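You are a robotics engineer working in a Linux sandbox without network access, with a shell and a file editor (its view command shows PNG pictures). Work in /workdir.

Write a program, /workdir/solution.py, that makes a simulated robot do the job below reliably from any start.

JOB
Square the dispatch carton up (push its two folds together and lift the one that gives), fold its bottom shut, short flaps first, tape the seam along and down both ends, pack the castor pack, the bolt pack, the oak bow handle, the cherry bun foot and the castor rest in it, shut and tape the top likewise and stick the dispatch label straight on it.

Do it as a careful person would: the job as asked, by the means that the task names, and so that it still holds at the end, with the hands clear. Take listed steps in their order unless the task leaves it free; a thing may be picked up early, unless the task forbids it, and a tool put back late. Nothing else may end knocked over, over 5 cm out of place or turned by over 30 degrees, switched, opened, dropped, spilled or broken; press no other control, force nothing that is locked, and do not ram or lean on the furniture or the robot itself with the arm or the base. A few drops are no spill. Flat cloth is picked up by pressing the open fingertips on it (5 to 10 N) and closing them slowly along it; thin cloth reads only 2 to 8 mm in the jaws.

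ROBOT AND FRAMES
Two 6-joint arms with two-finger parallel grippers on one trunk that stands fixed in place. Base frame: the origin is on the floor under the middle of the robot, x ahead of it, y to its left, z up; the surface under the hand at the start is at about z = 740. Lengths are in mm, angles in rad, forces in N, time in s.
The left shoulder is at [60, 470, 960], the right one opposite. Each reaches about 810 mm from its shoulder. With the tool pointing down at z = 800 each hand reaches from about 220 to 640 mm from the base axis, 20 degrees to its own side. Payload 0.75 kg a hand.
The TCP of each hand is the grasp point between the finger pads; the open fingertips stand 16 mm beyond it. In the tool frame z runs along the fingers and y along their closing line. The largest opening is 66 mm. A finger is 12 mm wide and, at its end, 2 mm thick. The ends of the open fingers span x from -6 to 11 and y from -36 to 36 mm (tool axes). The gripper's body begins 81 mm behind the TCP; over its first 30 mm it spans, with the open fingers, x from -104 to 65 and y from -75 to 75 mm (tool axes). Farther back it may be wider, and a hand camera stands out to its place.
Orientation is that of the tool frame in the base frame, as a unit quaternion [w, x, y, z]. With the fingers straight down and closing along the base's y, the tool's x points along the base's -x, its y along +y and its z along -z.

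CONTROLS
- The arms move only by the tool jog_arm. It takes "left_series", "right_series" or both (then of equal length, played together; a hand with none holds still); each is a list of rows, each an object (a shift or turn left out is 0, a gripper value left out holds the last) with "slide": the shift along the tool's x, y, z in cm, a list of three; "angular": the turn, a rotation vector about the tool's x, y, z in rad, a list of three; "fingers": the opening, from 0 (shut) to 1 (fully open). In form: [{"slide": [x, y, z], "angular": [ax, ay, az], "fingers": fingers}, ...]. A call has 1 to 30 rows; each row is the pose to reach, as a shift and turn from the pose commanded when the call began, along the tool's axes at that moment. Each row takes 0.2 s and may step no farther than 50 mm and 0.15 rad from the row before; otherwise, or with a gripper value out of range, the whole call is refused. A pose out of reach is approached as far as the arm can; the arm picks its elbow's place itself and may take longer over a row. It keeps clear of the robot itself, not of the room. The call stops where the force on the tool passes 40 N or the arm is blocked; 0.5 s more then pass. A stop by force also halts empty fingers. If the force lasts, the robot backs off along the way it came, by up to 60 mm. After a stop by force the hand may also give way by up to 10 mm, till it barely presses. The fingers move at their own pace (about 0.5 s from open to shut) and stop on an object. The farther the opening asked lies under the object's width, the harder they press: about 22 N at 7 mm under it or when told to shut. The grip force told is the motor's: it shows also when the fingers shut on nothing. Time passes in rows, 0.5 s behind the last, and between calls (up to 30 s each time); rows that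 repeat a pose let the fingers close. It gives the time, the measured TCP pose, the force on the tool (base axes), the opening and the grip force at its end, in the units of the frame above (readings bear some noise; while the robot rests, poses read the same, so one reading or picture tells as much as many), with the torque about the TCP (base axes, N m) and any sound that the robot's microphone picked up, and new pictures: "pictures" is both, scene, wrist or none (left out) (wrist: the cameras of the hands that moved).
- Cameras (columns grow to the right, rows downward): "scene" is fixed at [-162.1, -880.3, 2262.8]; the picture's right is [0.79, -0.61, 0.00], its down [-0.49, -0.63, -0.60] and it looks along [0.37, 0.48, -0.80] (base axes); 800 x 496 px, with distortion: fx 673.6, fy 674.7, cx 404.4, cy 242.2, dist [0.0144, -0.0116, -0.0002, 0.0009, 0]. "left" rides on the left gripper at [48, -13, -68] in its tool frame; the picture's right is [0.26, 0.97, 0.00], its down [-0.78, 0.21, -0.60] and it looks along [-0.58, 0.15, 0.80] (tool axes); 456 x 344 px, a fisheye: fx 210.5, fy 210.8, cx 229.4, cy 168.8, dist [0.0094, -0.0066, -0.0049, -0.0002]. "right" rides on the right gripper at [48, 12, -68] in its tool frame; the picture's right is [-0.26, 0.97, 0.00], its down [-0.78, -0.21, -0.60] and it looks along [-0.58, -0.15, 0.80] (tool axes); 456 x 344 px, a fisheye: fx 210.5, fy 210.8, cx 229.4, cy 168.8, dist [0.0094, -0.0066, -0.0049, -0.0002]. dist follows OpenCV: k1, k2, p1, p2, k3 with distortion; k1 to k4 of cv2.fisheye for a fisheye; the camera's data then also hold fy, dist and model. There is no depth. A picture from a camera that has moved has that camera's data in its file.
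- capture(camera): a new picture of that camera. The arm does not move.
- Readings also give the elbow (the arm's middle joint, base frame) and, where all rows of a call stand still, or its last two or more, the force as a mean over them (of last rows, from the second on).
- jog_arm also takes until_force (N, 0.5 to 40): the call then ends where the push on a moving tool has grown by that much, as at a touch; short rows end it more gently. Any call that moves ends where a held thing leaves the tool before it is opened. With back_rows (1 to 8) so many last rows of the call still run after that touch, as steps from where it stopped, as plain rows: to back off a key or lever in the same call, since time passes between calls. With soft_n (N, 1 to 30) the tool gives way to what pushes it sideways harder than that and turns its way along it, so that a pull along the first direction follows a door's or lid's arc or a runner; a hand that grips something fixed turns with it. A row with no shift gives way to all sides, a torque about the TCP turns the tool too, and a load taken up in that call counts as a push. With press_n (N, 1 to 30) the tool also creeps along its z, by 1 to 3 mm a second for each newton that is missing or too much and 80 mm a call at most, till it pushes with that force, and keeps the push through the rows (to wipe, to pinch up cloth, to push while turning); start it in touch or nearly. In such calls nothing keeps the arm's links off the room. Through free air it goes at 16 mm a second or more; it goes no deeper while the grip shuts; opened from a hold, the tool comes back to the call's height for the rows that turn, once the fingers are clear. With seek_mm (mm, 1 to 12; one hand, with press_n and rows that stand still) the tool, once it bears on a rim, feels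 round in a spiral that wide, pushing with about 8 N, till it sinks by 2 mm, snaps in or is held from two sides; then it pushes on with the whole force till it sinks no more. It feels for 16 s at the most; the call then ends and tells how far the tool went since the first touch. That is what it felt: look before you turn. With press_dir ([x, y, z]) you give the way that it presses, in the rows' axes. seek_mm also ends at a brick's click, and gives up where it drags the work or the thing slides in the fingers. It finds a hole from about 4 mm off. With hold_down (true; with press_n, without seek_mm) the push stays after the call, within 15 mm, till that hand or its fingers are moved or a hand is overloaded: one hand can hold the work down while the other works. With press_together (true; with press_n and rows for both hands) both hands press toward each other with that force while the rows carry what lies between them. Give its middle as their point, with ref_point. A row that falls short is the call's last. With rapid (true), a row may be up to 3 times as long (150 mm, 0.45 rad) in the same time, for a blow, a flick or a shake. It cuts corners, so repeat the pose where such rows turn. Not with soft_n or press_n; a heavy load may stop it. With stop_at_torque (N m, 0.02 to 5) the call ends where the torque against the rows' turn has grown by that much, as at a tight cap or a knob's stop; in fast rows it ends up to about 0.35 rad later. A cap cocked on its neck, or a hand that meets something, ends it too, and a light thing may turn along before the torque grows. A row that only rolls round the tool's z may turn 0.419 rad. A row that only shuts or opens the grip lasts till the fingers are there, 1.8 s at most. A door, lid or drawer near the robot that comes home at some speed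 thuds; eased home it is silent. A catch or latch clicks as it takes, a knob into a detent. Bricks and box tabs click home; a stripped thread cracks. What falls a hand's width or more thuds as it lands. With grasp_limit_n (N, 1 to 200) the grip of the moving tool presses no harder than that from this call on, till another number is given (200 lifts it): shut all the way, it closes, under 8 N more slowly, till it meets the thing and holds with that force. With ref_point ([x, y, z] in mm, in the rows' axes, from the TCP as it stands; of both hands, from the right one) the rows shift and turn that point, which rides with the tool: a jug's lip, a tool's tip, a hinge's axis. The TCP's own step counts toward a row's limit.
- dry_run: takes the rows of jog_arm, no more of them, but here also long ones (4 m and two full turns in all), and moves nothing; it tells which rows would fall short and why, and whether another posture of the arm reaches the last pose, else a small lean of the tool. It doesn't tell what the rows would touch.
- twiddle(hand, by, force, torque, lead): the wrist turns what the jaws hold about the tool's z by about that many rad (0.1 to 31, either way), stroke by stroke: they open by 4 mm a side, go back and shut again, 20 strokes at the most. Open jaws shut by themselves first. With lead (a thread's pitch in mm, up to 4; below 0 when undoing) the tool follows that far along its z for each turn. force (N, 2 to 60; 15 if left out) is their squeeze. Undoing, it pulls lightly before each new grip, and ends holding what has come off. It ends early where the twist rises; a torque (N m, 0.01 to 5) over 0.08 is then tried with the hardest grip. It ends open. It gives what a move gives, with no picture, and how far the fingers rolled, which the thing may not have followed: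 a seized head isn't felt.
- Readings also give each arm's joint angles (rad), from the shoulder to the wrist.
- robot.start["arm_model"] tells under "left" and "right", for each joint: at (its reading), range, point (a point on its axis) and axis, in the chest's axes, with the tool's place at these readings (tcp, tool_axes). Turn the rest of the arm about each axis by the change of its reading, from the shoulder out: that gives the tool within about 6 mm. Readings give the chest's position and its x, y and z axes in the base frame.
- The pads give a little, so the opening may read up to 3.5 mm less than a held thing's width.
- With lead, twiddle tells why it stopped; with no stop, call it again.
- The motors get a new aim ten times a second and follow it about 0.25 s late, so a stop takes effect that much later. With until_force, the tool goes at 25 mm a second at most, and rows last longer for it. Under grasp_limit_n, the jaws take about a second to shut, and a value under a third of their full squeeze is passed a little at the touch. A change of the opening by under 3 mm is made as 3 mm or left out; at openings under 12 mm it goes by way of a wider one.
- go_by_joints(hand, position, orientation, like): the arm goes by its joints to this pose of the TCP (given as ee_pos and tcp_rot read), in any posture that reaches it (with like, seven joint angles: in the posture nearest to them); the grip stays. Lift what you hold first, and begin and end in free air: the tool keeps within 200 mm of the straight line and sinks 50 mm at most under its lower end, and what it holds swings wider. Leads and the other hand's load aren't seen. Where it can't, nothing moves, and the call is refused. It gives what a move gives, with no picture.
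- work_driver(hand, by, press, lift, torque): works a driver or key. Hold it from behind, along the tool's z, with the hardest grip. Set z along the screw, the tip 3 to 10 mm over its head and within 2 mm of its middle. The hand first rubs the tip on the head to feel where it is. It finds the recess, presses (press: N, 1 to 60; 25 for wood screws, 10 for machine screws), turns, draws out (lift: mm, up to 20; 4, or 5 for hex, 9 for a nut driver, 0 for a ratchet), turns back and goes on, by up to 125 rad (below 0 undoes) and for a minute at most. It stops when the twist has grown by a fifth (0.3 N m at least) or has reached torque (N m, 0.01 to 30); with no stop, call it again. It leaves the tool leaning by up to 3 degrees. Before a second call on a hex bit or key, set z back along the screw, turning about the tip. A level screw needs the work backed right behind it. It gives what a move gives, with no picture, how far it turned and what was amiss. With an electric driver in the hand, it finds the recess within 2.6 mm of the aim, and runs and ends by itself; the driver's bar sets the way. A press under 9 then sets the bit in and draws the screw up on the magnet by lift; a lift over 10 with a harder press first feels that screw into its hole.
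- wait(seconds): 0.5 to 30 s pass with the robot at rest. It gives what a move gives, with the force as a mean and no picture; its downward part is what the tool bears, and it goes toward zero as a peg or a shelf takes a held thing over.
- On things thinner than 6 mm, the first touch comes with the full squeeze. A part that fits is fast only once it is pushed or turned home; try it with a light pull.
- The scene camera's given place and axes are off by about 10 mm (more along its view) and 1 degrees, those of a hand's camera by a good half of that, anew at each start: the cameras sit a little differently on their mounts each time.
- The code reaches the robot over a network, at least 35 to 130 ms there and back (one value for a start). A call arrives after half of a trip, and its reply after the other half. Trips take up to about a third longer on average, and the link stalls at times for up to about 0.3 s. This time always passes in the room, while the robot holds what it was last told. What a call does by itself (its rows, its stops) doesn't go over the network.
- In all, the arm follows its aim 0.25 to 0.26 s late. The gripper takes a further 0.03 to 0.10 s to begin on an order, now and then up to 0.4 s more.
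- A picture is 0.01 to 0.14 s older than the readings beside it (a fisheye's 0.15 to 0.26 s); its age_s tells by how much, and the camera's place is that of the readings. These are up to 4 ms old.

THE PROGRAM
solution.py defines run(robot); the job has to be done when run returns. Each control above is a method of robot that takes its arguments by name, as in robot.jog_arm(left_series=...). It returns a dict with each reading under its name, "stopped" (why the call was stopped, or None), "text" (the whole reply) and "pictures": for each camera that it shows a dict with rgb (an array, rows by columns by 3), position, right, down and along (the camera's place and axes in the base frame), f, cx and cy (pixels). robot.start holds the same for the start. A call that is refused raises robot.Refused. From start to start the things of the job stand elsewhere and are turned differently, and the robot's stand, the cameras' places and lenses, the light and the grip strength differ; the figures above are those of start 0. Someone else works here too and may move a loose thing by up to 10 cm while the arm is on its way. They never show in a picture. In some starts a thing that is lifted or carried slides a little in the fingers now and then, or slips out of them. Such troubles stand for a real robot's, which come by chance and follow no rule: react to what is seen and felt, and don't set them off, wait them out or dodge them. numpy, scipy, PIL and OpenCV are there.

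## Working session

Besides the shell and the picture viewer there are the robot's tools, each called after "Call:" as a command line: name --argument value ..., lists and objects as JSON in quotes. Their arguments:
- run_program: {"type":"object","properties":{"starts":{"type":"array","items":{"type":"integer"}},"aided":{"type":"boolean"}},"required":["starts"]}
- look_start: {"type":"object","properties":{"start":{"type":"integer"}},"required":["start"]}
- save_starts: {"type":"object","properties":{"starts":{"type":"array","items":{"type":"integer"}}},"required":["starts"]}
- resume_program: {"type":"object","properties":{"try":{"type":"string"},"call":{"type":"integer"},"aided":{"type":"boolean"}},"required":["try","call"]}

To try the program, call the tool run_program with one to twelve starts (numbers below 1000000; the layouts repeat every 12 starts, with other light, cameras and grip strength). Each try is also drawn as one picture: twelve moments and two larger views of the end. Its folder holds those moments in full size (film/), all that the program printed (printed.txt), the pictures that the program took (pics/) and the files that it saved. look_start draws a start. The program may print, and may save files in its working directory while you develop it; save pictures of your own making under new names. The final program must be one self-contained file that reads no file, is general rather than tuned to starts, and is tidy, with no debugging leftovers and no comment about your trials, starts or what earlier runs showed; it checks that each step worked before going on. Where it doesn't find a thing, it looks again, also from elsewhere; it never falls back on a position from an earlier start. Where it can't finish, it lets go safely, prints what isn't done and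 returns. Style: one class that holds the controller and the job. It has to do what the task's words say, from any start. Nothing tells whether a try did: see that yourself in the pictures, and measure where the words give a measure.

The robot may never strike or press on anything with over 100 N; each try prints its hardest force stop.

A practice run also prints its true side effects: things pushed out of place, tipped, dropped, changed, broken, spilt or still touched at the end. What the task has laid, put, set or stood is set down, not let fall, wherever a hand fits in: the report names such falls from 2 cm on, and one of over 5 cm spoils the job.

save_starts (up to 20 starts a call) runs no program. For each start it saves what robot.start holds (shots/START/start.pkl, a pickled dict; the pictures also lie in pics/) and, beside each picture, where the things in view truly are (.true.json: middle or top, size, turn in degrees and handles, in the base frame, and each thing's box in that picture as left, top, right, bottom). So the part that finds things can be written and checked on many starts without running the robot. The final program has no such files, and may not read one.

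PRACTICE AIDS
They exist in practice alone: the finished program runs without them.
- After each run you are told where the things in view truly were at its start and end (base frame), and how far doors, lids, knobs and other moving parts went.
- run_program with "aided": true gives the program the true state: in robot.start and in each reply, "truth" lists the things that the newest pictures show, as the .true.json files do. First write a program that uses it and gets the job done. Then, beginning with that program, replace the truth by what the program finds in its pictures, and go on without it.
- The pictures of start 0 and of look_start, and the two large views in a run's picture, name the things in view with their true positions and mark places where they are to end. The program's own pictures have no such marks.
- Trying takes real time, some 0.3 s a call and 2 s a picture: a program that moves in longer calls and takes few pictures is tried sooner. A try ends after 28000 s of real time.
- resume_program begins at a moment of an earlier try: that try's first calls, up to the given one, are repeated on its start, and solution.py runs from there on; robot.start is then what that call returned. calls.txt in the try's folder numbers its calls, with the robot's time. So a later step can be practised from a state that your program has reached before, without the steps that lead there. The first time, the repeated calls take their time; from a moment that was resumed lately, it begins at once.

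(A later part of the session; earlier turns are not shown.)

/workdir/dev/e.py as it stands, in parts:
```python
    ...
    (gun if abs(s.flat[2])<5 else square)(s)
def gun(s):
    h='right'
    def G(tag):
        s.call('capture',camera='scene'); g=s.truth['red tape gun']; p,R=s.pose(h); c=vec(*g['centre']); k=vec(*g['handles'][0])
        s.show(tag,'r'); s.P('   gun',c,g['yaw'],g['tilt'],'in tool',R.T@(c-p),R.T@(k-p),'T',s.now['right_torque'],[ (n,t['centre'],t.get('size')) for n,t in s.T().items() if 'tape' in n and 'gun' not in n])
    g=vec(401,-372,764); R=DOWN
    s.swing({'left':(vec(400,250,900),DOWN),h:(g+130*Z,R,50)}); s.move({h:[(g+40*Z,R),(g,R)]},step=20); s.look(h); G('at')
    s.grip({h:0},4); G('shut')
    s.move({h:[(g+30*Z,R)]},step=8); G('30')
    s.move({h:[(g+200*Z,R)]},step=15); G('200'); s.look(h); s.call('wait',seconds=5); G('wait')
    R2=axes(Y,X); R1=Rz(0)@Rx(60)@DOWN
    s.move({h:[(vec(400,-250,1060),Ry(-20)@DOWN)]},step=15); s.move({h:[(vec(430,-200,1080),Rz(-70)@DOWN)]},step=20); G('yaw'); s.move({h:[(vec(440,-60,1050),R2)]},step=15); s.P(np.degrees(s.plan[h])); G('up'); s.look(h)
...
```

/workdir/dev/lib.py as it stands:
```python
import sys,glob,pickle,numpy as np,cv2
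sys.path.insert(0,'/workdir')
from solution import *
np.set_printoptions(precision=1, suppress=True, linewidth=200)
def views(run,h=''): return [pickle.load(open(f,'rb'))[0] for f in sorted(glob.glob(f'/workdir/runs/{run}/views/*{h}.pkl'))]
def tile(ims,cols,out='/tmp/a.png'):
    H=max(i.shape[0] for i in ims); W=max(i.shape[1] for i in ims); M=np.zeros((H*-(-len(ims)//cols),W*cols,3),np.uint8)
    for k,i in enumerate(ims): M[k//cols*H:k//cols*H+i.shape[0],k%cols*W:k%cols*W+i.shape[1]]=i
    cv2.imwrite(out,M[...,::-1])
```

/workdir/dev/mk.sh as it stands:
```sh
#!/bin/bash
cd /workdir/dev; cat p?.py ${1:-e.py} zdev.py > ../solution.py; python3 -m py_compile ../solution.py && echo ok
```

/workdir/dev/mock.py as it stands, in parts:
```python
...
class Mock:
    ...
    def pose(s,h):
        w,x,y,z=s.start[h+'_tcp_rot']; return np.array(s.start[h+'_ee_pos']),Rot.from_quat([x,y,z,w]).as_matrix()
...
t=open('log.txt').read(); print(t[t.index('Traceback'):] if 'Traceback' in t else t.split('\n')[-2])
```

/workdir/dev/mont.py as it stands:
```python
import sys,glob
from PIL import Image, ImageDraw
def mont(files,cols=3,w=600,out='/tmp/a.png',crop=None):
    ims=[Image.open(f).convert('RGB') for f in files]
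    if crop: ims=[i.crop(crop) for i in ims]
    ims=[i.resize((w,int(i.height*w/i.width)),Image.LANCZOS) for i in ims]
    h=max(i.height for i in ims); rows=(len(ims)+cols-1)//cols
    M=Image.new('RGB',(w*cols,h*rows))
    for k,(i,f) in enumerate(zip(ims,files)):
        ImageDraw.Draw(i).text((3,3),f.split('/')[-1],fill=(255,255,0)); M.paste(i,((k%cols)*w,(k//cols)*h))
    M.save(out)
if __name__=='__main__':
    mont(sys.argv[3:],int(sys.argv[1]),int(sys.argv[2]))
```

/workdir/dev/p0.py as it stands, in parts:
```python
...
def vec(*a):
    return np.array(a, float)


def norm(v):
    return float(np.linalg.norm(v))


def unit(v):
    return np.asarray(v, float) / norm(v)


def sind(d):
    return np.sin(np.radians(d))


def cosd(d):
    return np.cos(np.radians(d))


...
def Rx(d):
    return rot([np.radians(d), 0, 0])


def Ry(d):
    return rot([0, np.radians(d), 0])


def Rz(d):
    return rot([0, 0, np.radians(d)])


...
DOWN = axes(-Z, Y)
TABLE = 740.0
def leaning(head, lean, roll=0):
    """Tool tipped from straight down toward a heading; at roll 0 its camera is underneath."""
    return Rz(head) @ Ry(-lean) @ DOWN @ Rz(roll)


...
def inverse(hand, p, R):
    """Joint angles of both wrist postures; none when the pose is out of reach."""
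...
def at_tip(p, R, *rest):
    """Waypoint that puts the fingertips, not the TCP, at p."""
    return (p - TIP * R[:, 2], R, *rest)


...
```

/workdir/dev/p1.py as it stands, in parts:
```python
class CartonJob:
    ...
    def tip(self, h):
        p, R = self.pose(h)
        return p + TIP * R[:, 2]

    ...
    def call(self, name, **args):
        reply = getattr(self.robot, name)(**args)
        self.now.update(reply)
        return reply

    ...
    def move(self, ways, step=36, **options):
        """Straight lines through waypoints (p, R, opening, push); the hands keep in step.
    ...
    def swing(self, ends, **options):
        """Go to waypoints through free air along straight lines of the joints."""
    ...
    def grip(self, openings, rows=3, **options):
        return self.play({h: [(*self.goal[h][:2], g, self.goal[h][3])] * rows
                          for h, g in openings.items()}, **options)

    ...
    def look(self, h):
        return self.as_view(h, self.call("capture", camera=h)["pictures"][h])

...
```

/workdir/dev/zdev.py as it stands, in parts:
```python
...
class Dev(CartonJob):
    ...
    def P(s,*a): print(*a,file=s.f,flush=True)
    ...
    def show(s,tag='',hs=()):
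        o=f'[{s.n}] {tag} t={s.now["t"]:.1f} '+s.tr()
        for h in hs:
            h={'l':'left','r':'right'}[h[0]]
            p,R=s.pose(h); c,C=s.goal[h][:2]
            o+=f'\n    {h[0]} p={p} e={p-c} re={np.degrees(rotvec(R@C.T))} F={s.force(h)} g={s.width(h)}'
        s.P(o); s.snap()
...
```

Call:
resume_program --try "015_start3" --call 17 --aided true

```text
start 3: the program ran to its end; ended at 99 s after 25 calls; force stops 0; side effects: none; picture: runs/020_start3/film.png
truly, at the start (base frame, mm): dispatch carton middle [491.0, 16.0, 742.0], turned -111.0 degrees; castor pack middle [646.0, 286.0, 757.0], turned -155.0 degrees; dispatch carton inside top [449.0, 32.0, 828.0], turned -111.0 degrees; bolt pack middle [469.0, 292.0, 755.0], turned 47.0 degrees; oak bow handle middle [533.0, 409.0, 755.0], turned 169.0 degrees; cherry bun foot middle [372.0, 220.0, 759.0], turned -95.0 degrees; castor rest middle [377.0, 318.0, 749.0], turned 26.0 degrees; dispatch label middle [580.0, -527.0, 815.0], turned -94.0 degrees; dispatch carton back bottom flap middle [342.0, -108.0, 752.0], turned to 0.0 degrees (shut 90.0, open 0.0); dispatch carton back wall middle [429.0, -142.0, 752.0], turned to 178.0 degrees (shut 90.0, open 0.0); dispatch carton front bottom flap middle [403.0, 50.0, 742.0], turned to 0.0 degrees (shut 90.0, open 0.0); dispatch carton back top flap middle [517.0, -176.0, 752.0], turned to 0.0 degrees (shut 90.0, open 0.0); dispatch carton left bottom flap middle [420.0, 81.0, 749.0], turned to 0.0 degrees (shut 90.0, open 0.0); dispatch carton left wall middle [503.0, 49.0, 749.0], turned to 2.0 degrees (shut 90.0, open 0.0); dispatch carton front top flap middle [578.0, -18.0, 742.0], turned to 0.0 degrees (shut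 90.0, open 0.0); dispatch carton left top flap middle [587.0, 16.0, 749.0], turned to 0.0 degrees (shut 90.0, open 0.0)
truly, at the end (base frame, mm): dispatch carton middle [475.0, 28.0, 742.0], turned -110.0 degrees; castor pack middle [646.0, 286.0, 757.0], turned -155.0 degrees; dispatch carton inside top [433.0, 44.0, 829.0], turned -110.0 degrees; bolt pack middle [469.0, 292.0, 755.0], turned 47.0 degrees; oak bow handle middle [533.0, 409.0, 755.0], turned 169.0 degrees; cherry bun foot middle [372.0, 220.0, 759.0], turned -95.0 degrees; castor rest middle [377.0, 318.0, 749.0], turned 26.0 degrees; dispatch label middle [580.0, -527.0, 815.0], turned -94.0 degrees; dispatch carton right wall middle [404.0, -164.0, 745.0], turned to 2.0 degrees (shut 90.0, open 0.0); dispatch carton right bottom flap middle [320.0, -133.0, 745.0], turned to -0.2 degrees (shut 90.0, open 0.0); dispatch carton right top flap middle [489.0, -195.0, 745.0], turned to 0.2 degrees (shut 90.0, open 0.0); red tape gun middle [560.0, -361.0, 769.0], turned 5.0 degrees; dispatch carton back wall middle [416.0, -131.0, 752.0], turned to 178.0 degrees (shut 90.0, open 0.0); dispatch carton back bottom flap middle [328.0, -99.0, 751.0], turned to 0.6 degrees (shut 90.0, open 0.0); dispatch carton back top flap middle [505.0, -163.0, 751.0], turned to 0.2 degrees (shut 90.0, open 0.0); label feeder middle [606.0, -528.0, 777.0], turned -94.0 degrees
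truly, parts that move: dispatch carton back bottom flap turns from 90 (shut) to 0 (open) degrees: 0 at the start, 0 to 0.6 on the way, 0.6 at the end; dispatch carton back wall turns from 90 (shut) to 0 (open) degrees: 178 at the start, 177.9 to 178 on the way, 178 at the end; dispatch carton front bottom flap turns from 90 (shut) to 0 (open) degrees: 0 at the start, -0.1 to 0.2 on the way, -0.1 at the end; dispatch carton back top flap turns from 90 (shut) to 0 (open) degrees: 0 at the start, 0 to 0.2 on the way, 0.2 at the end; dispatch carton left bottom flap turns from 90 (shut) to 0 (open) degrees: 0 at the start, 0 to 0.5 on the way, 0.5 at the end; dispatch carton left wall turns from 90 (shut) to 0 (open) degrees: 2 at the start, 2 to 2.1 on the way, 2 at the end; dispatch carton front top flap turns from 90 (shut) to 0 (open) degrees: 0 at the start, 0 to 0.5 on the way, 0.5 at the end; dispatch carton left top flap turns from 90 (shut) to 0 (open) degrees: 0 at the start, -0.2 to 0 on the way, -0.2 at the end
```

```bash
cd /workdir; cat $(dev/L 2)/log.txt $(dev/L)/log.txt
```

```text
resumed 17 1.3
[21] at t=23.0 a=2 
    r p=[ 399.7 -374.3  763.3] e=[-1.3 -2.3 -0.7] re=[-0.  -0.1  0.6] F=[0.1 0.2 0.8] g=50.1
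   gun [ 449. -349.  769.] 0.0 0 in tool [-49.6  24.8  -5.7] [44.6  7.8 -5.8] T [-0.04, 0.01, 0.01] []
[23] shut t=25.0 a=2 
    r p=[ 399.  -374.4  761.8] e=[-2.  -2.4 -2.2] re=[-0.2  0.2  0.7] F=[-1.  -0.1  3.7] g=21.8
   gun [ 448. -352.  769.] 2.0 0 in tool [-49.2  21.8  -7.4] [44.   2.9 -7.1] T [0.24, -0.02, 0.07] []
[25] 30 t=26.5 a=2 
    r p=[ 397.2 -375.1  789.9] e=[-3.8 -3.1 -4.1] re=[-0.5  0.8  0.5] F=[ 0.2 -0.5 -5.5] g=21.8
   gun [ 449. -354.  789.] 0.0 9 in tool [-51.9  20.7   0. ] [ 40.4   3.3 -12.6] T [-0.1, 0.13, 0.01] []
[27] 200 t=29.7 a=2 
    r p=[ 398.1 -375.8  957.8] e=[-2.9 -3.8 -6.2] re=[-0.8  1.1  0.2] F=[-0.1  0.6 -5.8] g=21.7
   gun [ 446. -355.  931.] -1.0 38 in tool [-48.5  21.   25.5] [ 26.7   4.5 -29.8] T [-0.07, 0.29, -0.02] []
[30] wait t=35.5 a=2 
    r p=[ 398.9 -375.6  959.7] e=[-2.1 -3.6 -4.3] re=[-0.7  0.9  0.2] F=[ 1.2  1.7 -6.3] g=21.7
   gun [ 447. -355.  933.] -1.0 37 in tool [-48.6  20.8  25.6] [ 27.4   4.3 -30. ] T [-0.1, 0.28, -0.03] []
[33] yaw t=41.4 a=2 
    r p=[ 429.6 -198.7 1075.1] e=[-0.4  1.3 -4.9] re=[-0.3  0.6  0.1] F=[-3.7 -3.5 -6.1] g=21.7
   gun [ 460. -234. 1048.] -71.0 37 in tool [-43.6  16.7  27. ] [ 31.5  -0.1 -28.9] T [0.26, 0.14, 0.03] []
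[ 28.9  24.6  97.2 106.2  65.7  54.7]
[35] up t=45.5 a=2 
    r p=[ 437.5  -59.7 1041.2] e=[-2.5  0.3 -8.8] re=[-1.4  0.4  0.1] F=[-0.1 -0.5 -2.5] g=21.7
   gun [454. -28. 996.] 91.0 126 in tool [-44.3  16.9  32.8] [ 30.2  -0.8 -24. ] T [-0.23, 0.1, 0.0] []
real 47 s, sim 46 s
resumed 17 0.9
[20] table t=22.7 C[491, 16, 742] y-111 t0 a=2 
    l p=[517.5 150.7 752.5] e=[ 1.   0.9 -1.6] re=[ 0.2 -0.1  0. ] F=[-2.   1.   1.3] g=0.0
    r p=[ 367.  -230.3  767.2] e=[-1.9 -1.3 -1.3] re=[0.1 0.2 0.1] F=[0.2 0.7 1.8] g=66.0
[22] lift t=25.8 C[495, 22, 752] y-112 t5 a=2 
    r p=[ 376.9 -210.9  800.2] e=[-0.4 -3.5 -2.3] re=[-0.9  0.6  0. ] F=[ -5.9 -16.9  -1.9] g=66.1
[-24.  128.6  -2. ] [ -24.2 -249.2   44.5]
[23] 20 t=26.8 C[495, 22, 756] y-112 t7 a=2 
    r p=[ 377.2 -209.7  813.7] e=[-1.1 -4.9 -4.5] re=[-0.6  0.5  0.2] F=[-1.4 -6.4 -2. ] g=66.0
[24] 50 t=28.5 C[485, -21, 776] y-113 t17 a=2 
    l p=[509.3 104.2 752.4] e=[21.1 27.  -1.6] re=[ 1.1 -0.8  2.3] F=[-0.6 10.3 -0.6] g=0.0
    r p=[ 366.  -240.3  881.6] e=[-1.6 -7.9 -4.5] re=[-1.2  1.   0.2] F=[-3.9 -7.7  0.1] g=66.0
  >> 25 stopped in row 7 (left hand): the arm was blocked; the commanded pose is now the measured one
[25] 90 t=30.4 C[494, -48, 787] y-116 t22 a=2.1 
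    l p=[521.3  76.1 751.2] e=[0. 0. 0.] re=[0. 0. 0.] F=[ 6.3 -3.6  1.2] g=0.0
    r p=[ 368.8 -252.9  916.2] e=[0. 0. 0.] re=[0. 0. 0.] F=[-0.7 -2.   1.1] g=66.0
[28] left away t=35.0 a=2 
    r p=[ 374.1 -206.8  914.1] e=[ -4.1  -1.7 -11.7] re=[-0.9  1.5 -0.2] F=[-2.2 -1.5  0.2] g=66.0
[29] 130 t=37.7 a=2 
    r p=[ 412.9 -109.3  878. ] e=[ -3.1  -1.3 -10.9] re=[-0.9  0.6  0. ] F=[-2.7 -3.2 -1.3] g=66.0
[30] back t=40.5 a=2 
    r p=[ 357.6 -249.2  912.2] e=[-2.6  2.2 -6.2] re=[-0.2  0.5  0.3] F=[ 1.9  2.  -0.6] g=66.0
[31] 150 t=44.2 a=2 
    r p=[427.4 -72.9 836.1] e=[ -3.7  -3.4 -10.5] re=[-0.6  0.5  0.1] F=[-2.7 -2.9 -0.7] g=66.0
[32] back t=47.2 a=2 
    r p=[ 368.5 -222.8  916.7] e=[-2.2  1.6 -7.8] re=[-0.3  0.8  0.2] F=[ 2.9  2.2 -0.1] g=66.0
[34] free t=48.6 C[475, 28, 742] y-110 t0 a=2 
[36] 172 t=58.7 C[475, 28, 742] y-110 t0 a=2 
    r p=[436.6 -46.2 777. ] e=[-4.4 -2.1 -9.7] re=[-0.6  0.4  0.1] F=[-3.  -3.4  1.3] g=66.0
[37] back t=61.5 C[475, 28, 742] y-110 t0 a=2 
    r p=[ 378.8 -193.7  917.9] e=[-3.5  1.  -7.5] re=[-0.3  0.6  0.1] F=[2.9 2.  0.8] g=66.0
[39] free t=62.8 C[475, 28, 742] y-110 t0 a=2 
[42] end t=99.3 C[475, 28, 742] y-110 t0 a=2 
real 69 s, sim 99 s
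```

```bash
cd /workdir; ls runs/019_start10/pics runs/019_start10/film | tr '\n' ' '; grep -l . runs/*/log.txt | head -30 | tr '\n' ' '; ls runs/00[3-9]*/pics runs/01[01]*/pics | grep -v json | tr '\n' ' '
```

```text
runs/019_start10/film: 00_17s.png 01_23s.png 02_23s.png 03_25s.png 04_27s.png 05_30s.png 06_36s.png 07_36s.png 08_41s.png 09_41s.png 10_46s.png 11_46s.png  runs/019_start10/pics: 021_right.json 021_right.png 025_right.json 025_right.png 026_scene.json 026_scene.png 028_scene.json 028_scene.png 030_scene.json 030_scene.png 032_scene.json 032_scene.png 033_right.json 033_right.png 036_scene.json 036_scene.png 040_scene.json 040_scene.png 042_scene.json 042_scene.png 043_right.json 043_right.png runs/004_start10/log.txt runs/005_start10/log.txt runs/006_start10/log.txt runs/007_start6/log.txt runs/008_start6/log.txt runs/009_start10/log.txt runs/010_start6/log.txt runs/012_start0/log.txt runs/012_start1/log.txt runs/012_start2/log.txt runs/012_start3/log.txt runs/012_start4/log.txt runs/012_start5/log.txt runs/013_start1/log.txt runs/013_start3/log.txt runs/013_start4/log.txt runs/013_start6/log.txt runs/014_start10/log.txt runs/014_start3/log.txt runs/015_start10/log.txt runs/015_start3/log.txt runs/017_start10/log.txt runs/018_start10/log.txt runs/019_start10/log.txt runs/020_start3/log.txt runs/003_start10/pics: 000_left.png 000_right.png 000_scene.png 003_right.png 005_right.png 008_right.png 012_right.png 016_right.png 017_scene.png  runs/004_start10/pics: 000_left.png 000_right.png 000_scene.png 005_scene.png 018_left.png 019_right.png 029_scene.png 031_scene.png  runs/005_start10/pics: 000_left.png 000_right.png 000_scene.png 004_scene.png 011_left.png 012_right.png 017_scene.png  runs/006_start10/pics: 000_left.png 000_right.png 000_scene.png 008_scene.png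 014_scene.png 019_scene.png  runs/007_start6/pics: 000_left.png 000_right.png 000_scene.png 003_left.png 006_left.png 008_left.png 012_scene.png  runs/008_start6/pics: 000_left.png 000_right.png 000_scene.png 003_scene.png  runs/009_start10/pics: 024_scene.png 033_scene.png  runs/010_start6/pics: 000_left.png 000_right.png 000_scene.png 003_scene.png  runs/011_start10/pics: 000_left.png 000_right.png 000_scene.png 003_right.png 006_right.png 008_right.png 010_right.png 013_right.png 015_right.png 018_right.png 020_right.png 023_right.png 025_right.png 027_right.png 030_right.png 032_right.png 034_right.png 037_right.png 039_right.png 043_left.png 045_left.png 047_left.png 050_left.png 052_left.png 054_left.png 057_left.png 059_left.png 061_left.png 064_left.png 066_left.png 069_left.png 071_left.png 073_left.png 076_left.png 078_left.png  runs/011_start6/pics: 000_left.png 000_right.png 000_scene.png 003_right.png 006_right.png 008_right.png 010_right.png 013_right.png 015_right.png 017_right.png 020_right.png 023_right.png 025_right.png 027_right.png 030_right.png 032_right.png 034_right.png 036_right.png 039_right.png 042_left.png 045_left.png 047_left.png 050_left.png 052_left.png 054_left.png 056_left.png 059_left.png 062_left.png 064_left.png 067_left.png 069_left.png 072_left.png 074_left.png 077_left.png 079_left.png 
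```

```bash
cd /workdir; python3 dev/mont.py 2 720 runs/019_start10/pics/021_right.png runs/019_start10/pics/025_right.png runs/019_start10/pics/043_right.png runs/019_start10/film/11_46s.png
```

```text
(no output)
```

View /tmp/a.png

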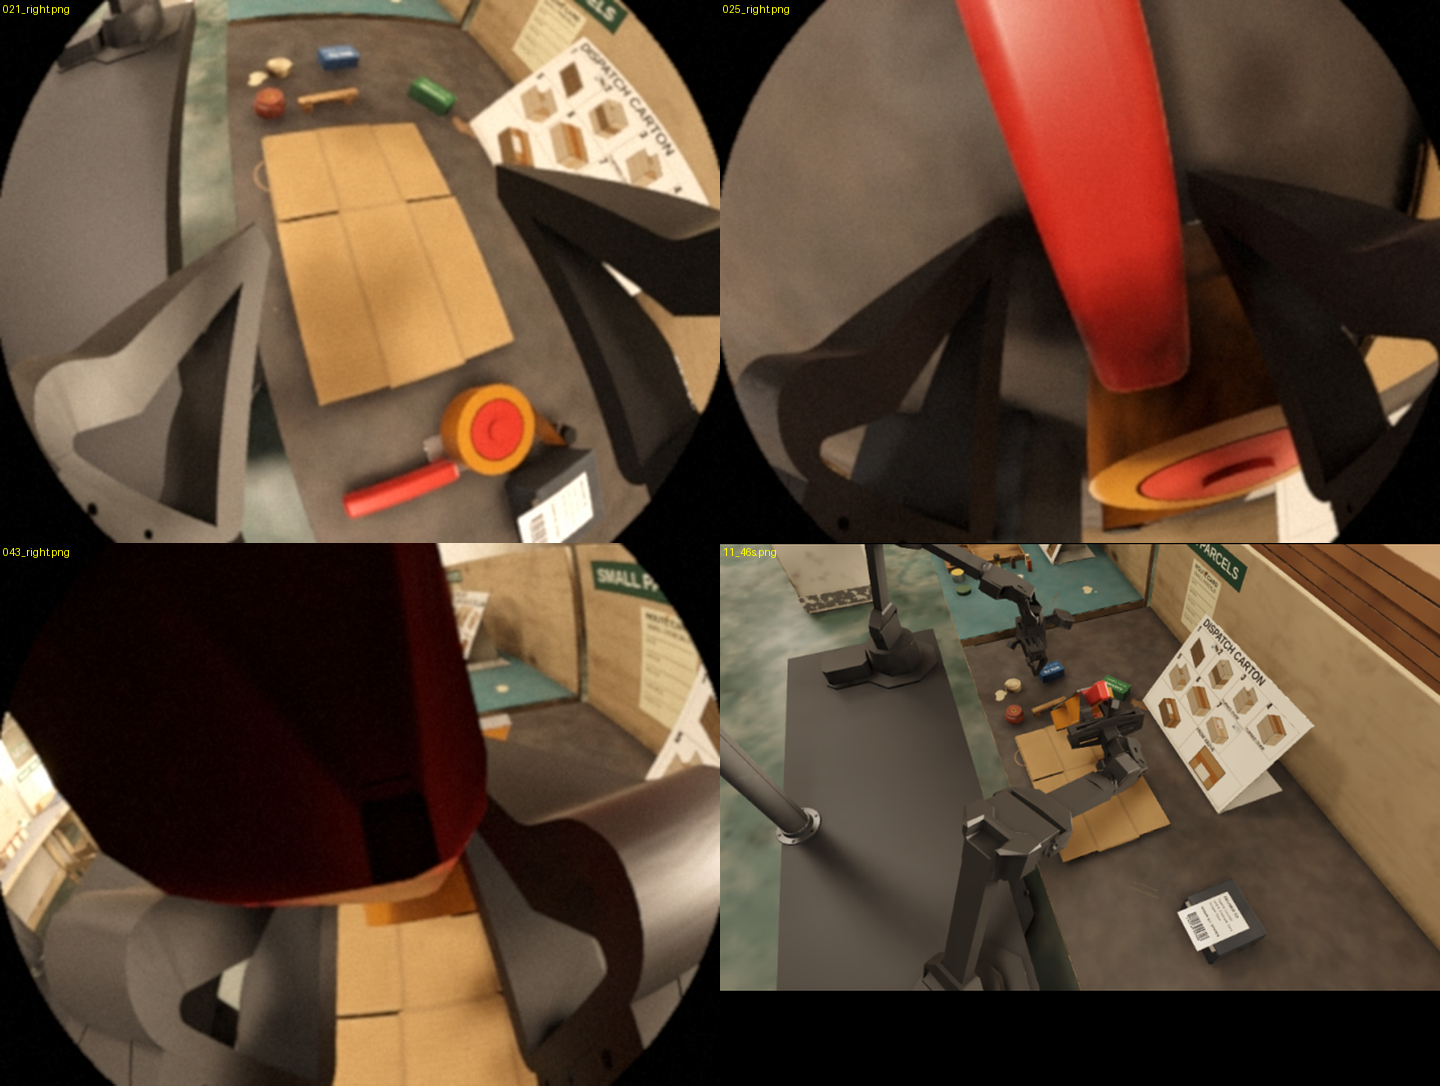

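```bash
cd /workdir; python3 dev/mont.py 2 720 runs/003_start10/pics/003_right.png runs/003_start10/pics/005_right.png runs/003_start10/pics/008_right.png runs/003_start10/pics/012_right.png
```

```text
(no output)
```

View /tmp/a.png

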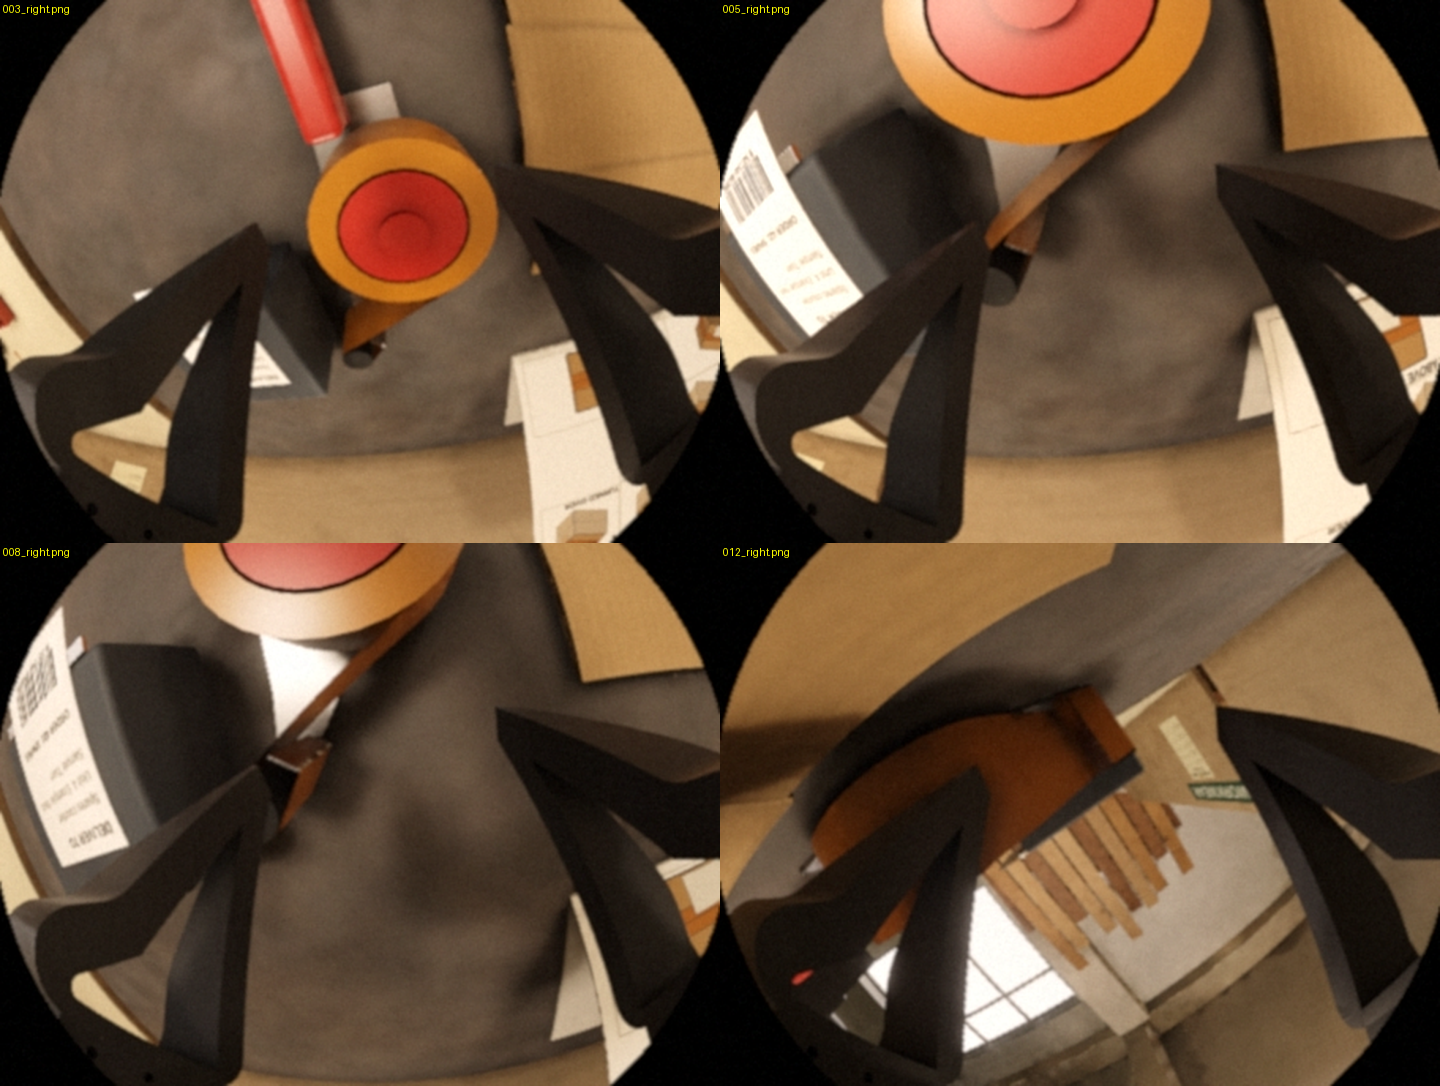

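```bash
cd /workdir; python3 - <<'E'
s=open('dev/e.py').read()
head=s[:s.index('def gun(s)')]
body='''def G(s,tag,pic=True):
    h='right'
    if pic: s.call('capture',camera='scene')
    g=s.truth['red tape gun']; p,R=s.pose(h); c=R.T@(vec(*g['centre'])-p); k=R.T@(vec(*g['handles'][0])-p)
    d=c-k; u=unit(d*vec(1,0,1)); tw=np.degrees(np.arctan2(d[1],norm(d[[0,2]])))-10.8
    s.show(tag,'r'); s.P('   gun tilt',g['tilt'],'handle in tool',k,'gam %.1f twist %.1f'%(np.degrees(np.arctan2(-u[0],u[2])),tw),'T',s.now['right_torque'],[(n,t['centre'],t.get('size')) for n,t in s.T().items() if 'tape' in n and 'gun' not in n])
    if s.mock: u=vec(-sind(38),0,cosd(38)); k=vec(0,0,-10)
    return k*vec(1,0,1)+236*u-33*Y, np.column_stack([u,Y,np.cross(u,Y)])
def gun(s):
    h='right'; P=38
    R=leaning(0,90-P); g=vec(346,-370,769)+15*R[:,2]
    s.swing({'left':(vec(400,250,900),DOWN),h:(g+130*Z,R,50)}); s.move({h:[(g+40*Z-20*X,R),(g,R)]},step=20); s.look(h); G(s,'at')
    s.grip({h:0},4); G(s,'shut',0)
    s.load[h]=(5.5,R.T@(vec(466,-350,765)-g))
    s.move({h:[(g+30*Z,R)]},step=8); G(s,'30',0)
    s.move({h:[(g+200*Z,R)]},step=15); r,A=G(s,'200',0)
    def K(x,z,b,f=(0,0,0),y=-135):
        M=Ry(-b)@np.column_stack([-Z,X,-Y]); R=M@A.T
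        return (vec(x,y,z)-R@r,R,0,f)
    L=lambda z,f=0:at_tip(vec(440,20,z),leaning(-90,30),66,(0,0,-f))
    s.swing({'left':L(850)[:3]})
    s.move({h:[(vec(380,-300,1080),R)]},step=15)
    s.move({h:[K(520,850,-10)]},step=15); r,A=G(s,'up',0); s.P(np.degrees(s.plan[h]))
    s.move({'left':[L(770),L(750,8)],h:[K(520,790,-10),K(520,775,-10)]},step=15); G(s,'near'); s.look('left')
    s.move({h:[K(520,762,-10,(0,0,-6))]},step=5); G(s,'press',0); s.look('left')
    for x in (490,440,390):
        s.move({h:[K(x,762,-10,(-2,0,-6))]},step=10); G(s,x,0)
    s.look('left'); s.call('capture',camera='scene')
    s.move({h:[K(385,790,-10)]},step=10); G(s,'lift',0); s.look('left')
    s.move({h:[K(380,765,-10),K(380,768,-45)]},step=12); G(s,'-45',0); s.look('left')
def square(s):
    o=vec(*s.flat[:2],TABLE); C=Rz(s.flat[2])
    def W(y,z,l,g=0,f=(0,0),x=0,b=0): return at_tip(o+C@vec(x,y,z),C@Ry(-b)@Rx(l)@DOWN,g,C@vec(0,*f))
    def rel(h): return C.T@(s.tip(h)-o)
    x0=-25
    def T(y,z,l,f=(0,0)):  # trailing tip of the open right hand
        return W(y+33*cosd(l),z+33*sind(l),l,66,f,x0)
    def A(y,z,f=(0,0),l=-30): return W(y,z,l,0,f,x0)
    def B(y,z,l,f=(0,0)): return W(y,z,l,0,f,x0)
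    s.swing({'left':A(140,120)[:3],'right':B(-303,120,20)[:3]})
    s.move({'left':[A(133,20)],'right':[B(-301,20,20)]})
    s.move({'left':[A(128,4),A(128,0,(0,-4))],'right':[B(-300,4,20),B(-300,0,20,(0,-4))]},step=8); s.show('table','lr')
    zl=rel('left')[2]; yl=rel('left')[1]; yr=yl-413; zr=rel('right')[2]+8; F=20
    s.move({'left':[A(yl,zl,(0,-.7*F))],'right':[B(-300,zr,20)]},step=10); s.P(rel('left'),rel('right'))
    s.move({'left':[A(yl,zl,(-.8*F,-.7*F))],'right':[B(yr,zr,20),B(yr,zr,20,(F,0)),B(yr+2,25,16,(F,1)),B(yr+5,45,2,(F,1))]},step=8); s.show('lift','lr'); s.P(rel('left'),rel('right'))
    o=o+C@vec(0,rel('left')[1]-123,0); yl=123
    def arc1(a,f,l): return B(-125-170*cosd(a),7+170*sind(a),l,(f,0))
    s.move({'left':[A(yl,zl,(-6,-8))],'right':[arc1(25,10,15),arc1(40,5,25),arc1(55,3,30)]},step=15); s.show('55','r'); s.P(rel('left'),rel('right'))
    s.move({'left':[A(yl,zl,(-2,-4))],'right':[arc1(40,2,25),arc1(20,0,15),B(-305,70,12),B(-305,100,12)]},step=20); s.show('rest')
    def arc(a,f,dy=0,up=0,back=0):
        l=np.interp(a,[110,160],[12,0]); d=66*sind(l)
        y=-120-170*cosd(a)-3.5*min(1/max(np.tan(np.radians(a/2)),.1),1)+dy+d*np.tan(np.radians(l))-back-(d*np.tan(np.radians(a-90)) if 90<a<160 else 0)
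        z=7+170*sind(a)+up-d
        return T(y,z,l,(f*cosd(a),-f*sind(a)) if a<90 else (0,-f))
    s.move({'right':[arc(12,0,0,60,15),arc(12,0,0,0,15),arc(12,0)]},step=20); s.show('V','r')
    s.move({'left':[A(yl,zl,(-5,-6))],'right':[arc(13,5),arc(20,5)]},step=15); s.show('20','r')
    ang=[30,40,50,60,70,80,90]; sh=lambda a:-160*np.interp(a,[20,80],[0,1])
    s.move({'left':[A(yl+sh(a),zl+2,(-2,0),np.interp(a,[40,80],[-30,-42])) for a in ang[:3]],'right':[arc(a,2,sh(a)) for a in ang[:3]]},step=15); s.show('50','lr')
    s.move({'left':[A(yl+sh(a),zl+2,(-2,0),np.interp(a,[40,80],[-30,-42])) for a in ang[3:]],'right':[arc(a,2,sh(a)) for a in ang[3:]]},step=15); s.show('90','lr')
    s.call('capture',camera='scene')
    s.move({'right':[arc(90,6,-160)]},step=15)
    s.move({'left':[A(20,zl+20,l=-42),A(100,100,l=-42),A(300,200)]}); s.show('left away','r'); a=90
    for top in (130,150,172):
        s.move({'right':[arc(k,5,-160) for k in np.linspace(a,top,6)]},step=20); s.show(top,'r')
        a=top*.5+8
        s.move({'right':[arc(k,2,-160) for k in np.linspace(top,a,6)]},step=25); s.show('back')
        if top>140:
            s.move({'right':[arc(a,0,-160,0,25),arc(a,0,-160,30,25)]},step=15); s.call('capture',camera='scene'); s.show('free'); a=s.ang() if not s.mock else 80
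            s.move({'right':[arc(a,0,-160,30,10),arc(a,0,-160,0,10),arc(a,5,-160)]},step=15)
    s.move({'right':[arc(a,0,-160,0,25),arc(a,0,-160,40,25)]},step=15); s.call('wait',seconds=30); s.show('end')
'''
open('dev/e.py','w').write(head+body)
E
dev/mk.sh; python3 dev/mock.py runs/015_start3 17;  python3 dev/mock.py runs/015_start10 17
```

```text
ok
real 0 s, sim 100 s
Traceback (most recent call last):
  File "/workdir/solution.py", line 729, in run
    try: exp(s)
         ~~~^^^
  File "/workdir/solution.py", line 605, in exp
    (gun if abs(s.flat[2])<5 else square)(s)
    ~~~~~~~~~~~~~~~~~~~~~~~~~~~~~~~~~~~~~^^^
  File "/workdir/solution.py", line 628, in gun
    s.move({h:[K(520,850,-10)]},step=15); r,A=G(s,'up',0); s.P(np.degrees(s.plan[h]))
    ~~~~~~^^^^^^^^^^^^^^^^^^^^^^^^^^^^^^
  File "/workdir/solution.py", line 418, in move
    return self.play(paths, **options)
           ~~~~~~~~~^^^^^^^^^^^^^^^^^^
  File "/workdir/solution.py", line 724, in play
    ok=super().play(*a,**k)
  File "/workdir/solution.py", line 366, in play
    raise Trouble(f"the {h} arm cannot turn far enough at {np.round(way[0])}")
solution.Trouble: the right arm cannot turn far enough at [ 496. -207. 1074.]

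real 0 s, sim 36 s
```

```bash
cd /workdir; cat > /tmp/k.py <<'E'
import sys; sys.path.insert(0,'/workdir/dev')
from lib import *
for gam in (38,20):
  u=vec(-sind(gam),0,cosd(gam)); A=np.column_stack([u,Y,np.cross(u,Y)]); r=vec(0,0,-10)+236*u-33*Y
  for hd,x,y,z,b in ((180,520,-135,850,-10),(180,520,-135,762,-10),(180,380,-135,762,-10),(180,380,-135,762,-45),(180,380,-135,762,55),(150,515,-196,880,0),(150,285,-64,880,55),(120,460,-250,880,0),(120,340,-40,880,55)):
    R=Rz(hd-180)@Ry(-b)@np.column_stack([-Z,X,-Y])@A.T
    print(gam,hd,x,y,z,b,[np.round(np.degrees(q)) for q in inverse('right',vec(x,y,z)-R@r,R)])
E
python3 /tmp/k.py
```

```text
38 180 520 -135 850 -10 []
38 180 520 -135 762 -10 []
38 180 380 -135 762 -10 [array([ 27.,  25.,  79.,  40.,  70., 109.]), array([  27.,   25.,   79., -140.,  -70.,  -71.])]
38 180 380 -135 762 -45 []
38 180 380 -135 762 55 [array([  84.,   -1.,  148., -119.,   41.,  -99.]), array([ 84.,  -1., 148.,  61., -41.,  81.])]
38 150 515 -196 880 0 [array([ 20.,  19.,  62.,  25.,  69., 137.]), array([  20.,   19.,   62., -155.,  -69.,  -43.])]
38 150 285 -64 880 55 [array([ 101.,   23.,   83.,  -65.,   81., -143.]), array([101.,  23.,  83., 115., -81.,  37.])]
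38 120 460 -250 880 0 [array([ 23.,  -3.,  93.,   6.,  53., 171.]), array([  23.,   -3.,   93., -174.,  -53.,   -9.])]
38 120 340 -40 880 55 []
20 180 520 -135 850 -10 []
20 180 520 -135 762 -10 []
20 180 380 -135 762 -10 [array([ 32.,  31.,  64.,  22.,  83., 122.]), array([  32.,   31.,   64., -158.,  -83.,  -58.])]
20 180 380 -135 762 -45 []
20 180 380 -135 762 55 [array([  90.,    3.,  137.,  -84.,   51., -126.]), array([ 90.,   3., 137.,  96., -51.,  54.])]
20 150 515 -196 880 0 [array([ 24.,  35.,  31.,  12.,  97., 147.]), array([  24.,   35.,   31., -168.,  -97.,  -33.])]
20 150 285 -64 880 55 [array([  99.,   34.,   61.,  -55.,  100., -153.]), array([  99.,   34.,   61.,  125., -100.,   27.])]
20 120 460 -250 880 0 [array([ 24.,   7.,  74.,   2.,  79., 174.]), array([  24.,    7.,   74., -178.,  -79.,   -6.])]
20 120 340 -40 880 55 []
```

```bash
cd /workdir; python3 - <<'E'
s=open('dev/e.py').read()
a=s.index("    def K(x,z,b"); b=s.index("def square")
s=s[:a]+'''    def K(t,z,b,f=(0,0)):
        H=Rz(-35); M=H@Ry(-b)@np.column_stack([-Z,X,-Y]); R=M@A.T
        return (vec(480,-220,z)-t*H@X-R@r,R,0,H@vec(-f[0],0,-f[1]))
    L=lambda z,f=0:at_tip(vec(470,-30,z),leaning(-85,35),66,(0,0,-f))
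    s.move({h:[(vec(380,-330,1080),R)]},step=15)
    s.swing({h:K(0,880,0)[:3]}); r,A=G(s,'up',0); s.P(np.degrees(s.plan[h]))
    s.swing({'left':L(850)[:3]})
    s.move({'left':[L(770),L(752,8)],h:[K(0,790,-10),K(0,775,-10)]},step=15); G(s,'near'); s.look('left')
    s.move({h:[K(0,762,-10,(0,6))]},step=5); G(s,'press',0); s.look('left')
    for x in (30,70,110):
        s.move({h:[K(x,762,-10,(2,6))]},step=10); G(s,x,0)
    s.look('left'); s.call('capture',camera='scene')
    s.move({h:[K(115,790,-10)]},step=10); G(s,'lift',0); s.look('left')
    s.move({h:[K(120,765,-10),K(120,768,-30)]},step=12); G(s,'-30',0); s.look('left')
'''+s[b:]
s=s.replace("t*H@X","t*(H@X)")
open('dev/e.py','w').write(s)
E
dev/mk.sh; python3 dev/mock.py runs/015_start10 17
```

```text
ok
real 0 s, sim 55 s
```

Call:
resume_program --try "015_start10" --call 17 --aided true

```text
start 10: the program ran to its end; ended at 33 s after 8 calls; force stops 0; side effects: spares gun is still touched; picture: runs/021_start10/film.png
truly, at the start (base frame, mm): dispatch carton middle [440.0, 40.0, 742.0], turned -90.0 degrees; castor pack middle [640.0, 226.0, 757.0], turned 125.0 degrees; dispatch carton inside top [395.0, 40.0, 828.0], turned -90.0 degrees; bolt pack middle [482.0, 369.0, 755.0], turned -172.0 degrees; oak bow handle middle [429.0, 223.0, 755.0], turned -171.0 degrees; cherry bun foot middle [325.0, 225.0, 759.0], turned -90.0 degrees; castor rest middle [356.0, 353.0, 749.0], turned -173.0 degrees; dispatch label middle [525.0, -490.0, 815.0], turned -90.0 degrees; dispatch carton back bottom flap middle [346.0, -130.0, 752.0], turned to 0.0 degrees (shut 90.0, open 0.0); dispatch carton right bottom flap middle [350.0, -165.0, 745.0], turned to -0.0 degrees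 (shut 90.0, open 0.0); dispatch carton front bottom flap middle [346.0, 40.0, 742.0], turned to 0.0 degrees (shut 90.0, open 0.0); dispatch carton left bottom flap middle [350.0, 75.0, 749.0], turned to 0.0 degrees (shut 90.0, open 0.0); dispatch carton back wall middle [440.0, -130.0, 752.0], turned to 178.0 degrees (shut 90.0, open 0.0); dispatch carton right wall middle [440.0, -165.0, 745.0], turned to 2.0 degrees (shut 90.0, open 0.0); dispatch carton left wall middle [440.0, 75.0, 749.0], turned to 2.0 degrees (shut 90.0, open 0.0); dispatch carton back top flap middle [534.0, -130.0, 752.0], turned to 0.0 degrees (shut 90.0, open 0.0)
truly, at the end (base frame, mm): castor pack middle [640.0, 226.0, 757.0], turned 125.0 degrees; dispatch carton inside top [395.0, 40.0, 828.0], turned -90.0 degrees; bolt pack middle [482.0, 369.0, 755.0], turned -172.0 degrees; oak bow handle middle [429.0, 223.0, 755.0], turned -171.0 degrees; cherry bun foot middle [325.0, 225.0, 759.0], turned -90.0 degrees; castor rest middle [356.0, 353.0, 749.0], turned -173.0 degrees; dispatch label middle [525.0, -490.0, 815.0], turned -90.0 degrees; red tape gun middle [420.0, -305.0, 1000.0], turned 0.0 degrees; dispatch carton left wall middle [440.0, 75.0, 749.0], turned to 2.0 degrees (shut 90.0, open 0.0); dispatch carton left bottom flap middle [350.0, 75.0, 749.0], turned to 0.0 degrees (shut 90.0, open 0.0); dispatch carton left top flap middle [530.0, 75.0, 749.0], turned to 0.0 degrees (shut 90.0, open 0.0); dispatch carton front bottom flap middle [346.0, 40.0, 742.0], turned to 0.0 degrees (shut 90.0, open 0.0); dispatch carton front top flap middle [534.0, 40.0, 742.0], turned to 0.0 degrees (shut 90.0, open 0.0); dispatch carton right bottom flap middle [350.0, -165.0, 745.0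], turned to -0.0 degrees (shut 90.0, open 0.0); dispatch carton right wall middle [440.0, -165.0, 745.0], turned to 2.0 degrees (shut 90.0, open 0.0); dispatch carton back bottom flap middle [346.0, -130.0, 752.0], turned to 0.0 degrees (shut 90.0, open 0.0)
truly, parts that move: dispatch carton back bottom flap turns from 90 (shut) to 0 (open) degrees: 0 at the start, 0 to 0 on the way, 0 at the end; dispatch carton right bottom flap turns from 90 (shut) to 0 (open) degrees: -0 at the start, -0 to -0 on the way, -0 at the end; dispatch carton front bottom flap turns from 90 (shut) to 0 (open) degrees: 0 at the start, 0 to 0 on the way, 0 at the end; dispatch carton left bottom flap turns from 90 (shut) to 0 (open) degrees: 0 at the start, 0 to 0 on the way, 0 at the end; dispatch carton back wall turns from 90 (shut) to 0 (open) degrees: 178 at the start, 178 to 178 on the way, 178 at the end; dispatch carton right wall turns from 90 (shut) to 0 (open) degrees: 2 at the start, 2 to 2 on the way, 2 at the end; dispatch carton left wall turns from 90 (shut) to 0 (open) degrees: 2 at the start, 2 to 2 on the way, 2 at the end; dispatch carton back top flap turns from 90 (shut) to 0 (open) degrees: 0 at the start, 0 to 0 on the way, 0 at the end
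```

Call:
resume_program --try "015_start3" --call 17 --aided true

```text
start 3: the program ran to its end; ended at 107 s after 28 calls; force stops 0; side effects: none; picture: runs/022_start3/film.png
truly, at the start (base frame, mm): dispatch carton middle [491.0, 16.0, 742.0], turned -111.0 degrees; castor pack middle [646.0, 286.0, 757.0], turned -155.0 degrees; dispatch carton inside top [449.0, 32.0, 828.0], turned -111.0 degrees; bolt pack middle [469.0, 292.0, 755.0], turned 47.0 degrees; oak bow handle middle [533.0, 409.0, 755.0], turned 169.0 degrees; cherry bun foot middle [372.0, 220.0, 759.0], turned -95.0 degrees; castor rest middle [377.0, 318.0, 749.0], turned 26.0 degrees; dispatch label middle [580.0, -527.0, 815.0], turned -94.0 degrees; dispatch carton back bottom flap middle [342.0, -108.0, 752.0], turned to 0.0 degrees (shut 90.0, open 0.0); dispatch carton back wall middle [429.0, -142.0, 752.0], turned to 178.0 degrees (shut 90.0, open 0.0); dispatch carton front bottom flap middle [403.0, 50.0, 742.0], turned to 0.0 degrees (shut 90.0, open 0.0); dispatch carton back top flap middle [517.0, -176.0, 752.0], turned to 0.0 degrees (shut 90.0, open 0.0); dispatch carton left bottom flap middle [420.0, 81.0, 749.0], turned to 0.0 degrees (shut 90.0, open 0.0); dispatch carton left wall middle [503.0, 49.0, 749.0], turned to 2.0 degrees (shut 90.0, open 0.0); dispatch carton front top flap middle [578.0, -18.0, 742.0], turned to 0.0 degrees (shut 90.0, open 0.0); dispatch carton left top flap middle [587.0, 16.0, 749.0], turned to 0.0 degrees (shut 90.0, open 0.0)
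truly, at the end (base frame, mm): dispatch carton middle [451.0, -115.0, 742.0], turned -107.0 degrees; castor pack middle [646.0, 286.0, 757.0], turned -155.0 degrees; dispatch carton inside top [409.0, -103.0, 828.0], turned -107.0 degrees; bolt pack middle [469.0, 292.0, 755.0], turned 47.0 degrees; oak bow handle middle [533.0, 409.0, 755.0], turned 169.0 degrees; cherry bun foot middle [372.0, 220.0, 759.0], turned -95.0 degrees; castor rest middle [377.0, 318.0, 749.0], turned 26.0 degrees; dispatch label middle [580.0, -527.0, 815.0], turned -94.0 degrees; dispatch carton right bottom flap middle [306.0, -285.0, 756.0], turned to 0.0 degrees (shut 90.0, open 0.0); dispatch carton back bottom flap middle [313.0, -249.0, 774.0], turned to 0.0 degrees (shut 90.0, open 0.0); dispatch carton back wall middle [403.0, -276.0, 774.0], turned to 170.5 degrees (shut 90.0, open 0.0); dispatch carton back top flap middle [493.0, -303.0, 774.0], turned to 0.1 degrees (shut 90.0, open 0.0); red tape gun middle [569.0, -397.0, 769.0], turned 27.0 degrees; dispatch carton front bottom flap middle [362.0, -88.0, 742.0], turned to 0.0 degrees (shut 90.0, open 0.0); label feeder middle [606.0, -528.0, 777.0], turned -94.0 degrees; dispatch carton left bottom flap middle [376.0, -55.0, 760.0], turned to 0.0 degrees (shut 90.0, open 0.0)
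truly, parts that move: dispatch carton back bottom flap turns from 90 (shut) to 0 (open) degrees: 0 at the start, 0 to 0 on the way, 0 at the end; dispatch carton back wall turns from 90 (shut) to 0 (open) degrees: 178 at the start, 125.9 to 178 on the way, 170.5 at the end; dispatch carton front bottom flap turns from 90 (shut) to 0 (open) degrees: 0 at the start, 0 to 0 on the way, 0 at the end; dispatch carton back top flap turns from 90 (shut) to 0 (open) degrees: 0 at the start, 0 to 0.1 on the way, 0.1 at the end; dispatch carton left bottom flap turns from 90 (shut) to 0 (open) degrees: 0 at the start, 0 to 0 on the way, 0 at the end; dispatch carton left wall turns from 90 (shut) to 0 (open) degrees: 2 at the start, 2 to 54.1 on the way, 9.5 at the end; dispatch carton front top flap turns from 90 (shut) to 0 (open) degrees: 0 at the start, 0 to 0.1 on the way, 0.1 at the end; dispatch carton left top flap turns from 90 (shut) to 0 (open) degrees: 0 at the start, 0 to 0 on the way, 0 at the end
```

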